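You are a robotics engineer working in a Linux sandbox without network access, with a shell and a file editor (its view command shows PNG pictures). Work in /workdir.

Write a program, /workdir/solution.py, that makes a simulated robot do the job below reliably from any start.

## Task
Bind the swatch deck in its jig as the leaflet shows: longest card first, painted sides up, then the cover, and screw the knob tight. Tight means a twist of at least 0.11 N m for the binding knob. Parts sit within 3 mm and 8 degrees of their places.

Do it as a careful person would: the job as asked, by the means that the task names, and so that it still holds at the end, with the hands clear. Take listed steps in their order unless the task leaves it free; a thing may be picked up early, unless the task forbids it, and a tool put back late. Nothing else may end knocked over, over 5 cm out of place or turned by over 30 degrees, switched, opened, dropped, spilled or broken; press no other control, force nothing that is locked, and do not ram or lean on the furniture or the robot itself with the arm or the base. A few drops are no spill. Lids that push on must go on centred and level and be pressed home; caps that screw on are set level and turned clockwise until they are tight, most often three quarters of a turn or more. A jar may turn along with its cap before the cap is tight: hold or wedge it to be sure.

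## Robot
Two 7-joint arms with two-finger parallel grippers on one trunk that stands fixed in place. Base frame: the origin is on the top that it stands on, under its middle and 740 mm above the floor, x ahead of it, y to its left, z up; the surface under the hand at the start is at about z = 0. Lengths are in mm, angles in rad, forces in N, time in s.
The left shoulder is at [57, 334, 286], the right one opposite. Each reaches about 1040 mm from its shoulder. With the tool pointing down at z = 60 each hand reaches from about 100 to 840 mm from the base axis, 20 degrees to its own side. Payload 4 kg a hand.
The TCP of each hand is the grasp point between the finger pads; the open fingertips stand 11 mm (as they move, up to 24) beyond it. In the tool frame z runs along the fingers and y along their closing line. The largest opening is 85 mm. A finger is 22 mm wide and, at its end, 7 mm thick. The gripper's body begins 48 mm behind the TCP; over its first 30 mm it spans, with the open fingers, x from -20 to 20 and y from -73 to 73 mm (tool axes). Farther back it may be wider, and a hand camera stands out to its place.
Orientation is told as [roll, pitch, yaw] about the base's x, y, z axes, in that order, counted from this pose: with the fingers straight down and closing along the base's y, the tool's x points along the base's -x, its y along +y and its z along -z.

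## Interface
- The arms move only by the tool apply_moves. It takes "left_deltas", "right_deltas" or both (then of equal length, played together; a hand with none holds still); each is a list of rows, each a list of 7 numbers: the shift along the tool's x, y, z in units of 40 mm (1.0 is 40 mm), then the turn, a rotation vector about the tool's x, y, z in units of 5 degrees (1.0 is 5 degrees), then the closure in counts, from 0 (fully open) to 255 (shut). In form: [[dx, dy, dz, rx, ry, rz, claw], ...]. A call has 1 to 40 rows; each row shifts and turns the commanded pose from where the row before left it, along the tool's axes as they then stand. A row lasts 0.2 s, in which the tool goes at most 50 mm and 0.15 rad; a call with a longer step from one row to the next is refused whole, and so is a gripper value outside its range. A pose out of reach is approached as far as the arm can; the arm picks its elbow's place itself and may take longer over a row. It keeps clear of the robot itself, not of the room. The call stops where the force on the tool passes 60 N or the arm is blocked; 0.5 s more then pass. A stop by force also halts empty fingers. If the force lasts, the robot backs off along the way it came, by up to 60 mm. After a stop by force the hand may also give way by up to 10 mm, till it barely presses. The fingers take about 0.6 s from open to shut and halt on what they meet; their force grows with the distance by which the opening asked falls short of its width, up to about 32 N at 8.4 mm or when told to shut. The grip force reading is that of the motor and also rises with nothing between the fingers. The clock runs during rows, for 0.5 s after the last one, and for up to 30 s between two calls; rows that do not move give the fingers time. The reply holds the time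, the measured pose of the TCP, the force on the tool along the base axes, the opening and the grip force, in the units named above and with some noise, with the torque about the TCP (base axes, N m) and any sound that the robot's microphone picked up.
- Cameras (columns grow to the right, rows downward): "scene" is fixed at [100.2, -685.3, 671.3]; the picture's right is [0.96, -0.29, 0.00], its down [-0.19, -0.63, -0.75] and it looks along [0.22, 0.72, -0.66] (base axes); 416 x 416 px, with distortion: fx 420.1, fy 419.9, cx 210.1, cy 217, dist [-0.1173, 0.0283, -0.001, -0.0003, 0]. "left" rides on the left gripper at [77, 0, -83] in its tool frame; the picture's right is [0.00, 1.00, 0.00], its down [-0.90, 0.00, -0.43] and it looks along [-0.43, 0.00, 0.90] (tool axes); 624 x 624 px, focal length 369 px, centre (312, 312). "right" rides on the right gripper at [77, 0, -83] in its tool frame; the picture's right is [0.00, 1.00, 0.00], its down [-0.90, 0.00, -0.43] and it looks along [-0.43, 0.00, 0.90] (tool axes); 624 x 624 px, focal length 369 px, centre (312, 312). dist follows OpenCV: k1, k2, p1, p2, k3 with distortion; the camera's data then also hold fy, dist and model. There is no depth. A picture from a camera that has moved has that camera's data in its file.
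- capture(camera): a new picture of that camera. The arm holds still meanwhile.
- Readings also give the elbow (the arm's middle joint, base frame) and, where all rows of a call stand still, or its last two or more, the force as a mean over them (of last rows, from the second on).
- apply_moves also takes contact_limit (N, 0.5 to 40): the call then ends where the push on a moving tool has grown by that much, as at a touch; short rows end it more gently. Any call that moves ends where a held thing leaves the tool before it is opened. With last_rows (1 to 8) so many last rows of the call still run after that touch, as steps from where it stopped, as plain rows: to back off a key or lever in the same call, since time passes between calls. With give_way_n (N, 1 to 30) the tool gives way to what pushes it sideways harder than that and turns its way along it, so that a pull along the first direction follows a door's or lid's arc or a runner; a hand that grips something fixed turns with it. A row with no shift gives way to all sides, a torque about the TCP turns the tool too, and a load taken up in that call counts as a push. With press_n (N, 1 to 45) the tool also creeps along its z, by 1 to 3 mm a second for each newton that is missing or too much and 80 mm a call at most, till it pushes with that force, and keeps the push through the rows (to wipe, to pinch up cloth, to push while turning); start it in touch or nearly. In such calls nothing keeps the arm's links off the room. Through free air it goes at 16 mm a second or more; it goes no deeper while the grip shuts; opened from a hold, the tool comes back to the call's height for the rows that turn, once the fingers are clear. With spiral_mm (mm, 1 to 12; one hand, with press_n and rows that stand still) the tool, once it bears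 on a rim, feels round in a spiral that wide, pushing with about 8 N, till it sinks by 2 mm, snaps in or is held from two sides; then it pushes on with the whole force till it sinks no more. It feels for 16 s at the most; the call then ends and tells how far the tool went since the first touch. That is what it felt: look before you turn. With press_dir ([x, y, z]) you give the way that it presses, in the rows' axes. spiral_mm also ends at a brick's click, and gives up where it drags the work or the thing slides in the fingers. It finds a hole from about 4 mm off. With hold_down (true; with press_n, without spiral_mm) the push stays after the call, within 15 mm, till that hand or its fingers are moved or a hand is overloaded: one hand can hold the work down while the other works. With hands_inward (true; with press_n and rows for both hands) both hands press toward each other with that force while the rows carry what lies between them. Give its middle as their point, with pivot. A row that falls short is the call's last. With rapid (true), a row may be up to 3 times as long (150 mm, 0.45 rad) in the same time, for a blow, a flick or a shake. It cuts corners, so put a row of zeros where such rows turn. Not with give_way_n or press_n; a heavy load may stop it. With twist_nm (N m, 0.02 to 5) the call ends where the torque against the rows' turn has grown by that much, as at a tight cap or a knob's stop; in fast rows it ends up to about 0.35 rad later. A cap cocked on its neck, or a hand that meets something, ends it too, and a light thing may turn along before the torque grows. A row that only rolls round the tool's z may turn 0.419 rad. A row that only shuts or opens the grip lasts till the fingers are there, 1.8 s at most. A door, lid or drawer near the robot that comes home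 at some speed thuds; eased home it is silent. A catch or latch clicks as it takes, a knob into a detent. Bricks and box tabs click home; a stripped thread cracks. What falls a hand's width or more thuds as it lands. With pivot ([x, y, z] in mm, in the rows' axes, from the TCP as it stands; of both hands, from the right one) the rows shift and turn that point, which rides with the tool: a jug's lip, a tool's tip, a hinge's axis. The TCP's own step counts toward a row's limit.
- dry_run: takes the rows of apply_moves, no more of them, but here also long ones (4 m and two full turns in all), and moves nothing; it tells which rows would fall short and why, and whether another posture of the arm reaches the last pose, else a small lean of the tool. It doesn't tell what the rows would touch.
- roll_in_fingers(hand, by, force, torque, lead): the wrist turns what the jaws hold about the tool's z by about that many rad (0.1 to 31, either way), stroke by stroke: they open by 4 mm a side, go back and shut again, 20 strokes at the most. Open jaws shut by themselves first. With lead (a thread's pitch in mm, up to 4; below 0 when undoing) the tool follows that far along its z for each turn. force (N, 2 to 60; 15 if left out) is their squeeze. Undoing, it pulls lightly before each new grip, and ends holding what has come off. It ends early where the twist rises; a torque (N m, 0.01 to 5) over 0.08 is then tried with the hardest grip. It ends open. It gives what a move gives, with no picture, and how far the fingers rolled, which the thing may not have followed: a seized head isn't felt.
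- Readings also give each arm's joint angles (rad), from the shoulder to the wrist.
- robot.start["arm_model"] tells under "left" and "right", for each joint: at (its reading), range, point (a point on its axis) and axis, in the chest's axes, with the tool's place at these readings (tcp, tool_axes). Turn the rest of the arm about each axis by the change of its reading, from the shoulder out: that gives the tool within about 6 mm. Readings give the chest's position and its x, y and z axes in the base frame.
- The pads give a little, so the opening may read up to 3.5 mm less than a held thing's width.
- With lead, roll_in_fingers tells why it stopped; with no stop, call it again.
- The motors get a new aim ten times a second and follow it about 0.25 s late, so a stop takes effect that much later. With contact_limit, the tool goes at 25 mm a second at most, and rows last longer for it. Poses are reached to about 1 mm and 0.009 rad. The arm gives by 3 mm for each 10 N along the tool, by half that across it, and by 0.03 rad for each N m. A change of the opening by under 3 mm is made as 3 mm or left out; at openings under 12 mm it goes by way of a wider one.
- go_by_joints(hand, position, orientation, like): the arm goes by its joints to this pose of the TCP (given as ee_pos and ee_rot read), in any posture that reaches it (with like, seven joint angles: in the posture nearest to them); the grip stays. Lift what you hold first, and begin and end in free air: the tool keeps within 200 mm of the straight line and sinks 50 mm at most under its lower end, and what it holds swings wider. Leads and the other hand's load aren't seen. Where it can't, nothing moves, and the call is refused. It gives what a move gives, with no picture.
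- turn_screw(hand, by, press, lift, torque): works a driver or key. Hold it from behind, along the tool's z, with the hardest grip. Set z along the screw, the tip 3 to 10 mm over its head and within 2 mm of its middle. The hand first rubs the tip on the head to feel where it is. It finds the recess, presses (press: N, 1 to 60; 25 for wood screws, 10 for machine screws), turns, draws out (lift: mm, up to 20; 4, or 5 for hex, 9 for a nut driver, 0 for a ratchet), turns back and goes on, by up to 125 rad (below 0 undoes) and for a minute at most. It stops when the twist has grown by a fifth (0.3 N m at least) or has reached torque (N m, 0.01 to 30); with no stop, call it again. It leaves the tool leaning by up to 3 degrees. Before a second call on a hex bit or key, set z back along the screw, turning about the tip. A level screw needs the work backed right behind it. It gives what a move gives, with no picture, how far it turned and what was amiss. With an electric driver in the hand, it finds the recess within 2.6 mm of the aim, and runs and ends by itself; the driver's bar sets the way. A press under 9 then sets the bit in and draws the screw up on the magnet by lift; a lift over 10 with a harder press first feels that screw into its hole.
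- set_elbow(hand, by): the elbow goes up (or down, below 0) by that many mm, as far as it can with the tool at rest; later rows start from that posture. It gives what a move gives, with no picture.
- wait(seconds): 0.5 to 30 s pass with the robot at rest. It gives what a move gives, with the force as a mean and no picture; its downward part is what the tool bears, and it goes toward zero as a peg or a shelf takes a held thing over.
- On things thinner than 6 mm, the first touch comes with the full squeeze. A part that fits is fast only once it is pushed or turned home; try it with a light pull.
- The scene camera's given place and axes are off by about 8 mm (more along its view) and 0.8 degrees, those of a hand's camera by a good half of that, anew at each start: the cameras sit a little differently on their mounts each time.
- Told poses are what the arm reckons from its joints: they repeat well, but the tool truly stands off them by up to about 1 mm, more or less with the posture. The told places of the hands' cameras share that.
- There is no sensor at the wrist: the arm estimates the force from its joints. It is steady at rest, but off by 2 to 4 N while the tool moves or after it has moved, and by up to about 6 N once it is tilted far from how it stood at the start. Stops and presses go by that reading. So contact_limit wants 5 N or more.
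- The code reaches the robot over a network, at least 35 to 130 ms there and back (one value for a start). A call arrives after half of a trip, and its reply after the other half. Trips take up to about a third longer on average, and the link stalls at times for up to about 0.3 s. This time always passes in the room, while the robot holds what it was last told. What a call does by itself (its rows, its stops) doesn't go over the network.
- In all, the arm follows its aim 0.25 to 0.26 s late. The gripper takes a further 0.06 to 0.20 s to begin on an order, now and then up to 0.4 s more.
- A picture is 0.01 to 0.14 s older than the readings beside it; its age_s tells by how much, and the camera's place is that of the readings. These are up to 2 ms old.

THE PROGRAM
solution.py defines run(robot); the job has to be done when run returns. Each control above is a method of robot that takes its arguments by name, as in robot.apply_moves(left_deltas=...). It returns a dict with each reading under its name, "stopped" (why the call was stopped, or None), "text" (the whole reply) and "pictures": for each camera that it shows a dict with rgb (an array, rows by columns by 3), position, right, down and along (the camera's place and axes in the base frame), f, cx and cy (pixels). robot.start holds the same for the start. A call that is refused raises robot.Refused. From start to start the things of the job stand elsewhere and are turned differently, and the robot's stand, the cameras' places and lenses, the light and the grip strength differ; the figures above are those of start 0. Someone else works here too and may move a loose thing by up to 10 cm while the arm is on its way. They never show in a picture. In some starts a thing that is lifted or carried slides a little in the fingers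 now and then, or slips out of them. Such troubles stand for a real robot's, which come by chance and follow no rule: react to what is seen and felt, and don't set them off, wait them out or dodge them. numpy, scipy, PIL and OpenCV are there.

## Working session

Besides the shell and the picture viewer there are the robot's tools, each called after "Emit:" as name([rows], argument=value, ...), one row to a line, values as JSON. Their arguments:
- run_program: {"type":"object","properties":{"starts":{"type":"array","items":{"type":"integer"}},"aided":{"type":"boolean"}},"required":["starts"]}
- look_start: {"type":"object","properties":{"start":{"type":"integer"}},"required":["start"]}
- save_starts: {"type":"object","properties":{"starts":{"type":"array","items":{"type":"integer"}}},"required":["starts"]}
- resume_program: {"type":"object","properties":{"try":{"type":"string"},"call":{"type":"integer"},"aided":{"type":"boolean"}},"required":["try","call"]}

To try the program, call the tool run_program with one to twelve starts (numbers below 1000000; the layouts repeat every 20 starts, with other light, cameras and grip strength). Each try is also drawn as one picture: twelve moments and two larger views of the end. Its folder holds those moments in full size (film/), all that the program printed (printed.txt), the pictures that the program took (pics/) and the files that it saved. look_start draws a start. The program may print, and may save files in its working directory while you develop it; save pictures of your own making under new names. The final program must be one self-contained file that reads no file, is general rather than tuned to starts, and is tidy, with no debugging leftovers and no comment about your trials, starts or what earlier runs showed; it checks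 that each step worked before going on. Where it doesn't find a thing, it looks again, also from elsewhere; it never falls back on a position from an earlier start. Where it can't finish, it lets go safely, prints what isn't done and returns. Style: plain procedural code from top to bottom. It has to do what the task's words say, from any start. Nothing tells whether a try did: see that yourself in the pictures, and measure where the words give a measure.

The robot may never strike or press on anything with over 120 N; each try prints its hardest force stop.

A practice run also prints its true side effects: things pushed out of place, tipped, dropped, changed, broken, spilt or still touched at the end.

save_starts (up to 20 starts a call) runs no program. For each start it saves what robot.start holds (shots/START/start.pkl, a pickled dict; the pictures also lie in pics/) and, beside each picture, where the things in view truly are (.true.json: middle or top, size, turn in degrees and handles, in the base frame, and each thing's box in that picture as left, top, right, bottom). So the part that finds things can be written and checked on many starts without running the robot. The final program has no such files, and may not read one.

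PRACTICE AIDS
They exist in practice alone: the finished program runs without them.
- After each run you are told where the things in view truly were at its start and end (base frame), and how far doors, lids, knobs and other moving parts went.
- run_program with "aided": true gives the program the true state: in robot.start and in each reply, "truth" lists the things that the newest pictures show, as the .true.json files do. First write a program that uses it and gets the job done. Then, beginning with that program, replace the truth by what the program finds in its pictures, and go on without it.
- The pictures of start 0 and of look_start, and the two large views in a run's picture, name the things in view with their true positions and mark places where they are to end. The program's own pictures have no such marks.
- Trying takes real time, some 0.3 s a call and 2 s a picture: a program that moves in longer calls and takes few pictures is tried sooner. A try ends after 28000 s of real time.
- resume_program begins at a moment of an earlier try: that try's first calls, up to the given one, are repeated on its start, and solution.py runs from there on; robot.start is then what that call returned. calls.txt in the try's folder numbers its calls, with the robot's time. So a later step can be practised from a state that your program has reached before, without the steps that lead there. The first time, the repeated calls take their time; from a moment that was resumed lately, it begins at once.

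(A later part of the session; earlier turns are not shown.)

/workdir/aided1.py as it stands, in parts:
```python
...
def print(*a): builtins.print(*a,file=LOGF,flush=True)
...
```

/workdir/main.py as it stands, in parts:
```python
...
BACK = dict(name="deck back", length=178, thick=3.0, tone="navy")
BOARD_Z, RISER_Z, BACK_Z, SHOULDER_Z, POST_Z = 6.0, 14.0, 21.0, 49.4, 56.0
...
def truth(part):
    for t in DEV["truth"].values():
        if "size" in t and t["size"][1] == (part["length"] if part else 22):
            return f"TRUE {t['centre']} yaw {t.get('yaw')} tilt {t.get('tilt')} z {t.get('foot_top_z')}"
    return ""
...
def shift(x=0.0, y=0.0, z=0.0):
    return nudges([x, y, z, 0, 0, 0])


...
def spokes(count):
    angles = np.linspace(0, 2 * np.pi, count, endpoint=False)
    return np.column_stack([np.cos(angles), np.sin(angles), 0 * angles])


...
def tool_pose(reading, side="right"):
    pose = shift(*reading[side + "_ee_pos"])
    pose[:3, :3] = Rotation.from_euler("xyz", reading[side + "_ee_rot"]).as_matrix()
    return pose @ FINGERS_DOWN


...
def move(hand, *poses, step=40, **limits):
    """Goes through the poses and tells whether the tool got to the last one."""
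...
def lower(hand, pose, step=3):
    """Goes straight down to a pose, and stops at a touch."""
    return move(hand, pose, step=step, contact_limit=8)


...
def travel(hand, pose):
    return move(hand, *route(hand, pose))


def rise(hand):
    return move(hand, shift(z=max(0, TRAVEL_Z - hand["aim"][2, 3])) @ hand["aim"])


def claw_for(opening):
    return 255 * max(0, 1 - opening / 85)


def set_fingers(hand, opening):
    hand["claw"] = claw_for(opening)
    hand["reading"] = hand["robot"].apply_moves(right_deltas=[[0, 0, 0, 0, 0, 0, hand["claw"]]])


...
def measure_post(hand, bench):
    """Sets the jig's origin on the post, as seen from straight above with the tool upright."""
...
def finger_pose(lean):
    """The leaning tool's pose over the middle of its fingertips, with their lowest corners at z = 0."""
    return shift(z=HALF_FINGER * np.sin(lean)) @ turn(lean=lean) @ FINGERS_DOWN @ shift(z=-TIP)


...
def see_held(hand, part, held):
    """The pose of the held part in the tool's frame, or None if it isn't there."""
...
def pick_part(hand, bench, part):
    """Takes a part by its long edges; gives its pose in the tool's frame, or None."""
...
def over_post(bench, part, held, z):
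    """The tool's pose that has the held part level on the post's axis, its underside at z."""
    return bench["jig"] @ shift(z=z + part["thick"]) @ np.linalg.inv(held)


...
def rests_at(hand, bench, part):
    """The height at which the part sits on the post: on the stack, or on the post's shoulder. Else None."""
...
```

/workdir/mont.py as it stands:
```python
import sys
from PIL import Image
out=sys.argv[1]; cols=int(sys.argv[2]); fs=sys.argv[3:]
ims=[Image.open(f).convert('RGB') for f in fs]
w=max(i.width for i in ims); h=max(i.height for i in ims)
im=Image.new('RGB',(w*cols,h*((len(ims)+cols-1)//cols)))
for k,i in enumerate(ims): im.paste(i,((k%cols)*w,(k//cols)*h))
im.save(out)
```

```bash
cd /workdir
for s in 41 42 45; do echo "#### $s"; grep -a "^jig.*found" runs/030_start$s/log.txt | cut -c1-120; done
awk '/===== 154/,/===== 146/' runs/030_start45/log.txt | cut -c1-200 | head -12;echo; awk '/===== 154/,/===== 146/' runs/030_start41/log.txt | cut -c1-200 | head -9; echo; awk '/===== 146/,/===== 138/' runs/030_start42/log.txt | cut -c1-200 | head -9; echo;  awk '/===== 90/,/===== 82/' runs/030_start42/log.txt | grep -v "pic " | cut -c1-260 | head -24
```

```text
#### 41
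jig [323.85  43.08  21.  ] rpy [0.   0.   0.11] found 12
#### 42
jig [375.03  44.61  21.  ] rpy [0.   0.   0.05] found 13
#### 45
jig [424.08 -57.14  21.  ] rpy [ 0.    0.   -0.03] found 13
===== 154 mm card t 87.4
  pic 15 t 91.4
  pic 16 t 95.3
  pic 17 t 100.3
  pic 18 t 104.1
  pic 19 t 107.5
  pic 20 t 124.3
  pic 21 t 127.3
LOST found [ 412.47 -339.14   12.  ] rpy [0. 0. 0.] -> [ 424.64 -334.41   -5.52] rpy [26.56 34.15 10.2 ] share 0.68 
  pic 22 t 130.6
  pic 23 t 134.4
   MOVE [464.21 143.59 211.8 ] rpy [ 0.   25.21 -0.03] err [ -0.36 -16.89   1.71] [-1.81 -2.   -0.4 ] [-0.5, -0.1, 0.1] None

===== 154 mm card t 78.1
  pic 15 t 81.8
  pic 16 t 85.5
  pic 17 t 90.1
  pic 18 t 93.6
  pic 19 t 97.0
  pic 20 t 113.0
  pic 21 t 115.7
LOST found [ 310.14 -239.61   12.  ] rpy [0. 0. 0.] -> [ 312.2  -238.88   13.21] rpy [-0.46  3.03  0.29] share 0.76 

===== 146 mm card t 105.8
  pic 19 t 109.8
  pic 20 t 113.5
  pic 21 t 124.0
   MOVE [418.64 308.46  99.98] rpy [ 0.   25.21  0.05] err [  0.63 -98.36   0.6 ] [-0.7   0.   -2.77] [-0.5, -0.2, 0.1] None
  pic 22 t 126.3
LOST found [365.6 261.6  12. ] rpy [0. 0. 0.] -> [366.55 260.58  12.29] rpy [6.22 4.57 1.7 ] share 0.96 
grasp depth 5.5 aside -4.1 lean 0
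grip 36.4 24.7 short by 0.7

===== 90 mm card t 289.1
grasp depth 8.0 aside 0.0 lean 0
lying [250.42 259.75  16.72] rpy [-0.    0.7  -0.02] score 1.00 share 1.00 
grip 36.0 24.8 short by 0.2
held 0.2 [375.6   44.66  73.66] rpy [ 1.18 -0.46 -0.14] change [ 0.25  0.77 -0.16] rpy [ 1.29 -0.71 -0.06] score 1.00 share 0.87 
held 0.2 [375.89  43.65  52.62] rpy [ 0.    0.14 -0.16] change [ 0.17  0.21 -0.15] rpy [-0.2   0.32 -0.09] score 0.99 share 0.94 
hole - post [ 0.49 -0.47 52.62] force [-0.5, -1.6, 1.5] lowest 47.0
stacked {41.0: np.float32(0.3285387), 49.4: np.float32(0.99879634)} 
PRESS
pressed [357.9  43.5  73.7] rpy [179.77   0.57 179.6 ] None time: 333.3
left_ee_pos: [399.6, 449.3, 320.6]
left_ee_rot: [-0.002, 0.0, 0.002]
left_wrist_force: [-0.3, -0.5, 0.0]
left_mean force: [-0.27, -0.57, 0.04]
left_torque: [-0.06, -0.08, 0.06]
left_gripper_width: 85.2
left_grasp_force: 0.0
left_joint angles: [1.822, -0.834, 1.215, 1.703, 0.782, 1.738, 2.55]
left_elbow: [146.0, 625.9, 573.1]
right_ee_pos: [357.9, 43.5, 73.7]
right_ee_rot: [0.004, -0.01, -0.007]
right_wrist_force: [2.2, -4.7, 11.0]
right_mean force: [-0.61, -2.17, 8.57]
right_torque: [0.37, -0.1, -0.06]
```

```bash
cd /workdir && for s in 39 41 42; do echo "## $s"; grep -a -E "^(stacked|pressed|hole - post|   MOVE|=====)" runs/030_start$s/log.txt | grep -a -B3 -A3 "^pressed" | cut -c1-170; grep -a -A22 "^pressed" runs/030_start$s/log.txt | grep -a -v -E "^(left|right|time|chest|pressed|stacked|  pic|PRESS|   MOVE|--|=====|grasp|lying|grip|held|hole)" | cut -c1-250; done; python3 mont.py m.png 3 $(ls runs/030_start45/pics/*_right.png | sed -n '2,3p;23p') $(ls runs/030_start41/pics/*_right.png | sed -n '2,3p') $(ls runs/030_start42/pics/*_right.png | sed -n '4p')
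```

```text
## 39
===== 74 mm card t 308.1
hole - post [ 0.91 -0.25 53.54] force [1.1, -1.5, 2.5] lowest 51.7
stacked {45.0: np.float32(0.45736182), 49.4: np.float32(0.99786764)} 
pressed [356.2 -57.4  69.9] rpy [-179.89    0.4  -179.89] None time: 348.5
stacked {45.0: np.float32(0.9928435), 49.4: np.float32(0.41919076)} 
===== cover t 352.1
hole - post [-0.1   0.1  54.29] force [1.8, -0.9, 1.8] lowest 52.0
## 41
===== 74 mm card t 336.7
hole - post [ 0.26 -0.37 53.55] force [0.1, -0.7, 0.6] lowest 49.0
stacked {45.0: np.float32(0.4666702), 49.4: np.float32(0.9848387)} 
pressed [306.8  41.   73.8] rpy [179.6    0.11 179.2 ] None time: 377.4
   MOVE [306.8  41.   95. ] rpy [ 0.4  -0.11 -0.8 ] err [-0.33 -2.52  3.48] [  8.99   2.03 -10.99] [0.1, -1.4, 0.9] None
stacked {45.0: np.float32(0.49595144), 49.4: np.float32(0.9888433)} 
pressed [300.7  42.4  70.2] rpy [-179.6    -0.23  179.66] None time: 400.0
   MOVE [300.7  42.4  95. ] rpy [-0.4   0.23 -0.34] err [1.2  2.91 3.08] [-1.98 -4.06 -9.98] [1.0, -1.8, 1.0] None
stacked {45.0: np.float32(0.9910164), 49.4: np.float32(0.44552734)} 
===== cover t 402.9
## 42
===== 90 mm card t 289.1
hole - post [ 0.49 -0.47 52.62] force [-0.5, -1.6, 1.5] lowest 47.0
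stacked {41.0: np.float32(0.3285387), 49.4: np.float32(0.99879634)} 
pressed [357.9  43.5  73.7] rpy [179.77   0.57 179.6 ] None time: 333.3
   MOVE [357.9  43.5  95. ] rpy [ 0.23 -0.57 -0.4 ] err [2.65 0.56 4.48] [-0.05  8.04 -8.97] [-0.4, -1.4, 1.5] None
stacked {41.0: np.float32(0.34041682), 49.4: np.float32(0.996389)} 
pressed [358.   42.9  73.8] rpy [179.71   0.4  178.51] None time: 356.4
   MOVE [358.   42.9  95. ] rpy [ 0.29 -0.4  -1.49] err [ 0.46 -2.63  3.78] [  1.94   7.07 -16.97] [1.0, -1.9, -1.6] None
stacked {41.0: np.float32(0.27777922), 49.4: np.float32(0.9984963)} 
pressed [357.5  43.4  73.8] rpy [179.83   0.29 180.  ] None time: 379.7
   MOVE [357.5  43.4  95. ] rpy [ 0.17 -0.29  0.  ] err [-0.08 -3.51  4.19] [ 8.    7.   -0.01] [-0.1, -1.3, 2.0] None
stacked {41.0: np.float32(0.29743385), 49.4: np.float32(0.9981046)} 
pressed [357.   45.5  73.7] rpy [179.77   0.11 179.43] None time: 402.8
hole - post [ 0.39  0.59 52.7 ] force [0.5, -2.5, 1.8] lowest 48.8
stacked {41.0: np.float32(0.982743), 49.4: np.float32(0.5339058)} 
===== 82 mm card t 446.9
LOST found [338.82  55.01  30.  ] rpy [0. 0. 6.] -> [343.96  45.43  48.11] rpy [-4.06 -5.86  0.34] share 0.89 
```

View /workdir/m.png

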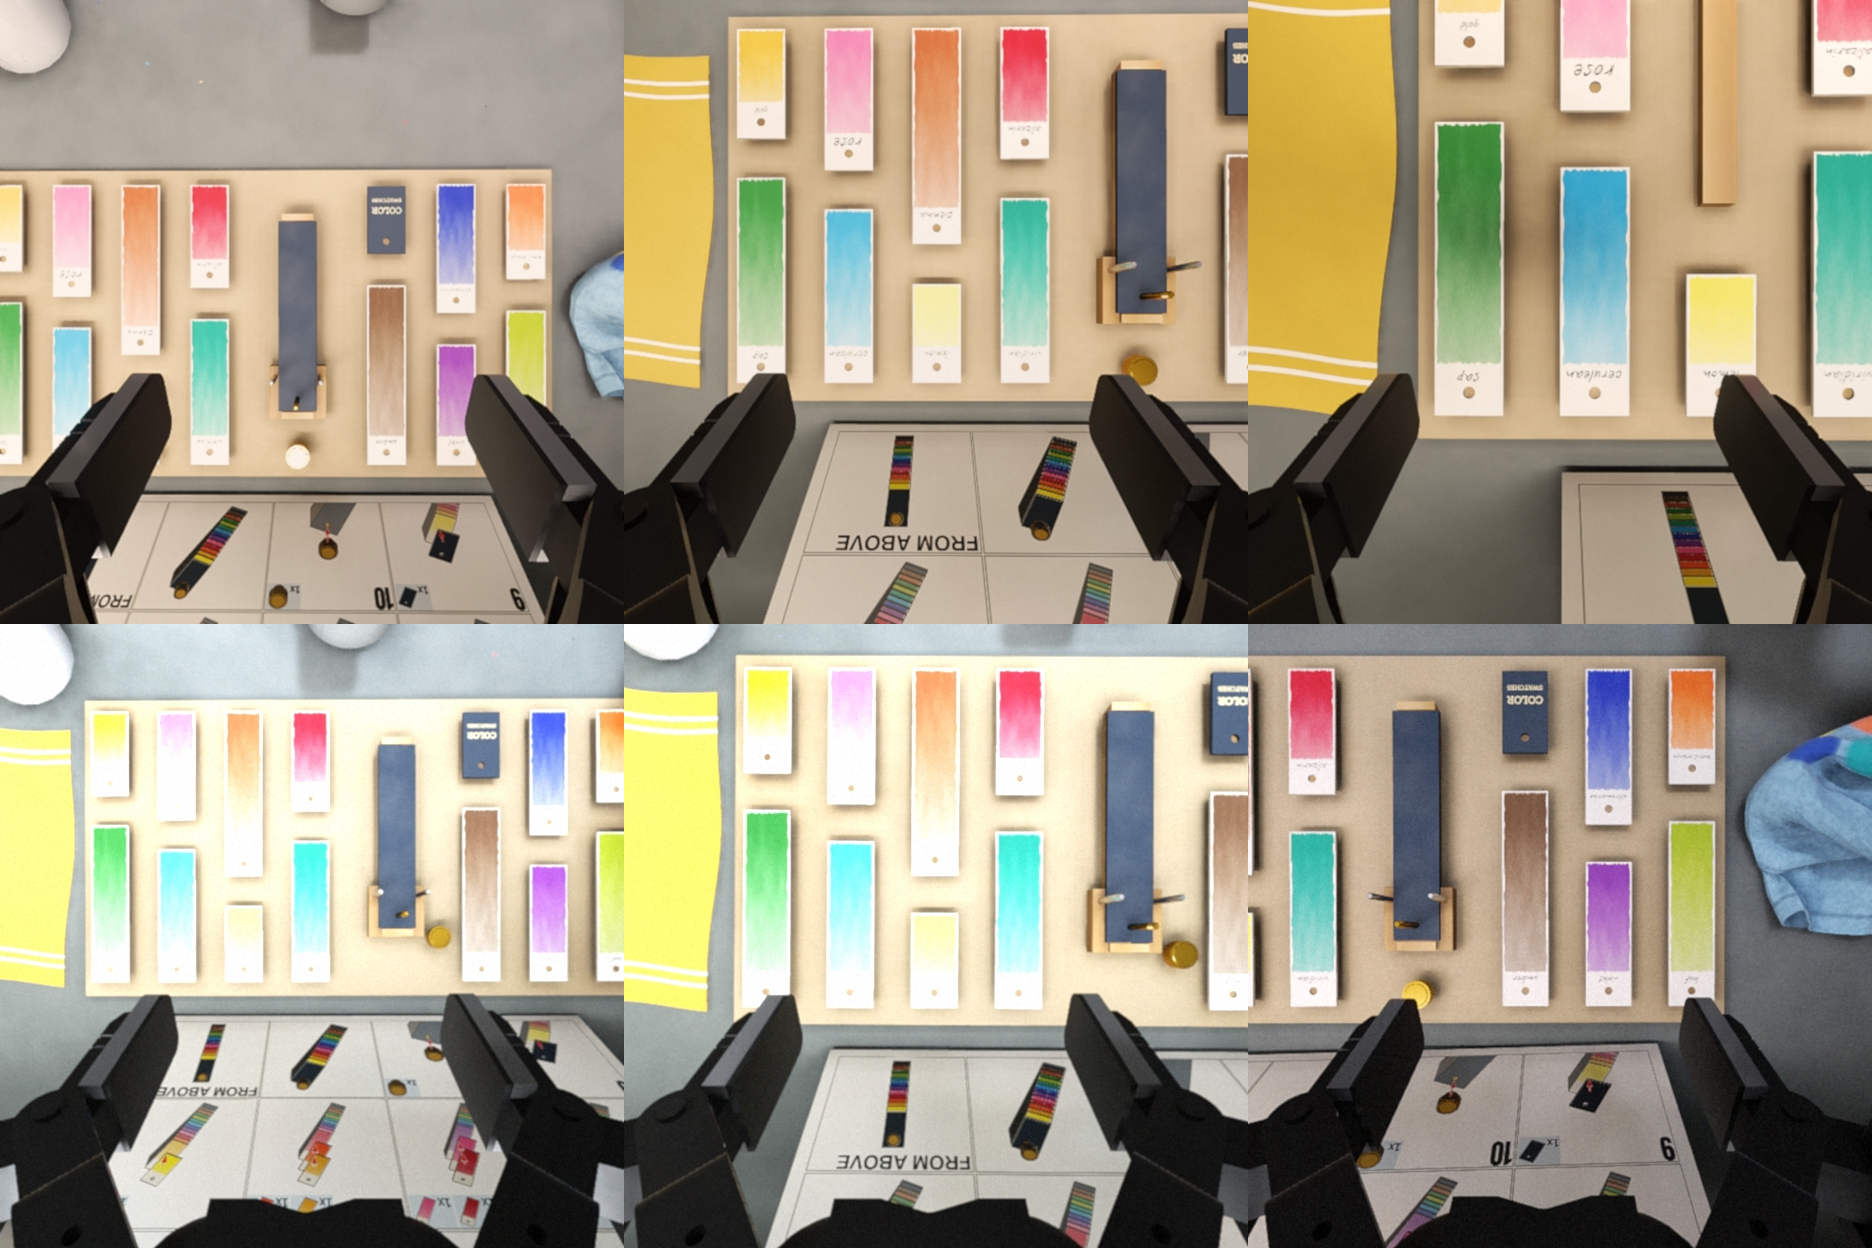

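```bash
cd /workdir
for s in 39 41 42; do grep -n -a "press_n\|spiral" runs/030_start$s/calls.txt | head -1 | cut -c1-160; done; sed -n '1,3p' runs/030_start42/calls.txt | cut -c1-200
cat > snip.py <<'E'
k=[p["name"] for p in PARTS].index(part["name"]); part=bench["parts"][k]
print("before",rests_at(hand,bench,part),truth(part))
for spiral in (1.5,2.5):
    grip=bench["jig"]@shift(-3,0,SHOULDER_Z+part["thick"]-4)@finger_pose(0)
    hand["claw"]=claw_for(43)
    travel(hand,shift(z=15)@grip); lower(hand,grip); set_fingers(hand,0)
    print("grip",hand["reading"]["right_ee_pos"],hand["reading"]["right_gripper_width"],hand["reading"]["right_wrist_force"])
    t0=hand["reading"]["time"]
    r=robot.apply_moves(right_deltas=[[0,0,0,0,0,0,hand["claw"]]]*3,press_n=5,spiral_mm=spiral)
    hand.update(reading=r,aim=tool_pose(r))
    print(r["time"]-t0,r["right_ee_pos"],r["right_wrist_force"],r["right_gripper_width"],r["stopped"],[l for l in r["text"].splitlines() if not l.startswith(("left","right","chest","time","truth"))][:3].__repr__()[:300])
    set_fingers(hand,43); rise(hand)
    h=rests_at(hand,bench,part); print("after",h,truth(part),truth(BACK))
    if h==bench["top"]: break
E
python3 mktest.py 030_start42 "90 mm card" snip.py
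```

```text
1 1.4 s apply_moves
2 3.4 s go_by_joints
3 4.6 s apply_moves
call ['252']
```

```bash
cd /workdir && cat > hungcall.py <<'E'
import sys
r=sys.argv[1]; t=0
for l in open(f'runs/{r}/log.txt'):
    if l.startswith('  pic'): t=float(l.split()[-1])
    if l.startswith('PRESS'): break
calls=[l.split() for l in open(f'runs/{r}/calls.txt') if l[0].isdigit()]
print(r,[c[0] for c in calls if float(c[1])<=t+0.06][-1:])
E
for s in 39 41 42; do python3 hungcall.py 030_start$s; done
```

```text
030_start39 ['313']
030_start41 ['334']
030_start42 ['274']
```

Emit:
resume_program(try="030_start42", call=274, aided=true)

```text
start 42: the program ran to its end; ended at 344 s after 13 calls; force stops 0; side effects: none; picture: runs/031_start42/film.png
truly, at the start (base frame, mm): umber swatch card middle [354.0, 127.0, 15.0], turned -90.0 degrees; sienna swatch card middle [254.0, -107.0, 15.0], turned -90.0 degrees; sap swatch card middle [362.0, -239.0, 15.0], turned -90.0 degrees; leaf swatch card middle [366.0, 259.0, 15.0], turned -90.0 degrees; viridian swatch card middle [370.0, -41.0, 15.0], turned -90.0 degrees; cerulean swatch card middle [374.0, -173.0, 15.0], turned -90.0 degrees; ultramarine swatch card middle [234.0, 193.0, 15.0], turned -90.0 degrees; violet swatch card middle [382.0, 193.0, 15.0], turned -90.0 degrees; rose swatch card middle [226.0, -173.0, 15.0], turned -90.0 degrees; alizarin swatch card middle [222.0, -41.0, 15.0], turned -90.0 degrees; burnt orange swatch card middle [218.0, 259.0, 15.0], turned -90.0 degrees; gold swatch card middle [214.0, -239.0, 15.0], turned -90.0 degrees; lemon swatch card middle [402.0, -107.0, 15.0], turned -90.0 degrees; deck cover middle [207.0, 127.0, 16.0], turned -90.0 degrees; binding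 knob middle [429.0, 43.0, 15.0], turned 90.0 degrees; swatch leaflet middle [574.0, 27.0, 133.0], turned -88.0 degrees
truly, at the end (base frame, mm): umber swatch card middle [302.0, 41.0, 23.0], turned -88.0 degrees; sienna swatch card middle [306.0, 42.0, 25.0], turned -88.0 degrees; sap swatch card middle [310.0, 41.0, 27.0], turned -88.0 degrees; leaf swatch card middle [313.0, 42.0, 29.0], turned -88.0 degrees; viridian swatch card middle [318.0, 42.0, 31.0], turned -88.0 degrees; cerulean swatch card middle [321.0, 42.0, 32.0], turned -88.0 degrees; ultramarine swatch card middle [325.0, 42.0, 34.0], turned -88.0 degrees; violet swatch card middle [330.0, 43.0, 36.0], turned -88.0 degrees; rose swatch card middle [334.0, 42.0, 38.0], turned -88.0 degrees; alizarin swatch card middle [337.0, 43.0, 40.0], turned -88.0 degrees; burnt orange swatch card middle [342.0, 43.0, 42.0], turned -89.0 degrees; gold swatch card middle [214.0, -239.0, 15.0], turned -90.0 degrees; lemon swatch card middle [402.0, -107.0, 15.0], turned -90.0 degrees; deck cover middle [207.0, 127.0, 16.0], turned -90.0 degrees; binding knob middle [429.0, 43.0, 15.0], turned 90.0 degrees; deck back middle [298.0, 42.0, 37.0], turned -88.0 degrees
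before 49.4 TRUE [344.0, 43.0, 47.0] yaw -90.0 tilt 6 z [41.0, 52.0]
grip [372.4, 44.3, 70.8] 36.4 [0.7, -2.3, 0.5]
17.19999999999999 [372.3, 44.3, 67.1] [1.5, -1.6, 4.9] 4.8 None ['the right tool went since the first touch: [-0.2, 0.1, -3.5]']
after 41.0 TRUE [342.0, 43.0, 42.0] yaw -89.0 tilt 0 z [41.0, 43.0] TRUE [298.0, 42.0, 37.0] yaw -88.0 tilt 0 z [18.0, 56.0]
```

```bash
cd /workdir && cat > snip.py <<'E'
def remedy_A(part):
    grip=bench["jig"]@shift(-3,0,max(19.5,bench["top"]-10))@finger_pose(0)
    hand["claw"]=claw_for(46)
    travel(hand,shift(z=POST_Z-bench["top"]+15)@grip); lower(hand,grip,step=5); set_fingers(hand,33); set_fingers(hand,46); rise(hand)
def remedy_W(part):
    grip=bench["jig"]@shift(-3,0,SHOULDER_Z+part["thick"]-min(6,SHOULDER_Z+part["thick"]-bench["top"]-1.5))@finger_pose(0)
    hand["claw"]=claw_for(43)
    travel(hand,shift(z=15)@grip); lower(hand,grip); set_fingers(hand,33)
    low=shift(z=-1.2)@hand["aim"]
    move(hand,low,*[shift(*1.5*w)@low for w in spokes(6)[[0,3,1,4,2,5]]],low,step=1.0)
    print("   W",hand["reading"]["right_gripper_width"],hand["reading"]["right_wrist_force"],end=" ")
    set_fingers(hand,43); rise(hand)
rng=np.random.default_rng(1)
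for part in bench["parts"]:
    held=pick_part(hand,bench,part)
    travel(hand, over_post(bench, part, held, POST_Z + 16)); held=see_held(hand,part,held)
    move(hand,over_post(bench, part, held, POST_Z + 4)); lower(hand,over_post(bench, part, held, 52),step=2)
    a=rng.uniform(0,6.28)
    move(hand,shift(1.6*np.cos(a),1.6*np.sin(a))@hand["aim"]); lower(hand,shift(z=-2 if bench["top"]<45 else 0)@hand["aim"]); set_fingers(hand,42); rise(hand)
    h=rests_at(hand,bench,part); print(part["name"],"dir %.0f"%np.degrees(a),h,end=" ")
    for name,f in ORDER(remedy_A,remedy_W):
        if h==bench["top"]: break
        f(part); h=rests_at(hand,bench,part); print(name,h,end=" ")
    print(truth(BACK)[:38])
    if h!=bench["top"]: break
    bench.update(top=bench["top"] + part["thick"], top_part=part)
    measure_post(hand,bench)
E
sed -i 's/ORDER(remedy_A,remedy_W)/[("A",remedy_A),("W",remedy_W),("W",remedy_W),("W",remedy_W)]/' snip.py
python3 mktest.py 030_start38 "170 mm card" snip.py
```

```text
call ['22']
```

```bash
cd /workdir && wc -l main.py && cat snip.py
```

```text
1028 main.py
def remedy_A(part):
    grip=bench["jig"]@shift(-3,0,max(19.5,bench["top"]-10))@finger_pose(0)
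    hand["claw"]=claw_for(46)
    travel(hand,shift(z=POST_Z-bench["top"]+15)@grip); lower(hand,grip,step=5); set_fingers(hand,33); set_fingers(hand,46); rise(hand)
def remedy_W(part):
    grip=bench["jig"]@shift(-3,0,SHOULDER_Z+part["thick"]-min(6,SHOULDER_Z+part["thick"]-bench["top"]-1.5))@finger_pose(0)
    hand["claw"]=claw_for(43)
    travel(hand,shift(z=15)@grip); lower(hand,grip); set_fingers(hand,33)
    low=shift(z=-1.2)@hand["aim"]
    move(hand,low,*[shift(*1.5*w)@low for w in spokes(6)[[0,3,1,4,2,5]]],low,step=1.0)
    print("   W",hand["reading"]["right_gripper_width"],hand["reading"]["right_wrist_force"],end=" ")
    set_fingers(hand,43); rise(hand)
rng=np.random.default_rng(1)
for part in bench["parts"]:
    held=pick_part(hand,bench,part)
    travel(hand, over_post(bench, part, held, POST_Z + 16)); held=see_held(hand,part,held)
    move(hand,over_post(bench, part, held, POST_Z + 4)); lower(hand,over_post(bench, part, held, 52),step=2)
    a=rng.uniform(0,6.28)
    move(hand,shift(1.6*np.cos(a),1.6*np.sin(a))@hand["aim"]); lower(hand,shift(z=-2 if bench["top"]<45 else 0)@hand["aim"]); set_fingers(hand,42); rise(hand)
    h=rests_at(hand,bench,part); print(part["name"],"dir %.0f"%np.degrees(a),h,end=" ")
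    for name,f in [("A",remedy_A),("W",remedy_W),("W",remedy_W),("W",remedy_W)]:
        if h==bench["top"]: break
        f(part); h=rests_at(hand,bench,part); print(name,h,end=" ")
    print(truth(BACK)[:38])
    if h!=bench["top"]: break
    bench.update(top=bench["top"] + part["thick"], top_part=part)
    measure_post(hand,bench)
```

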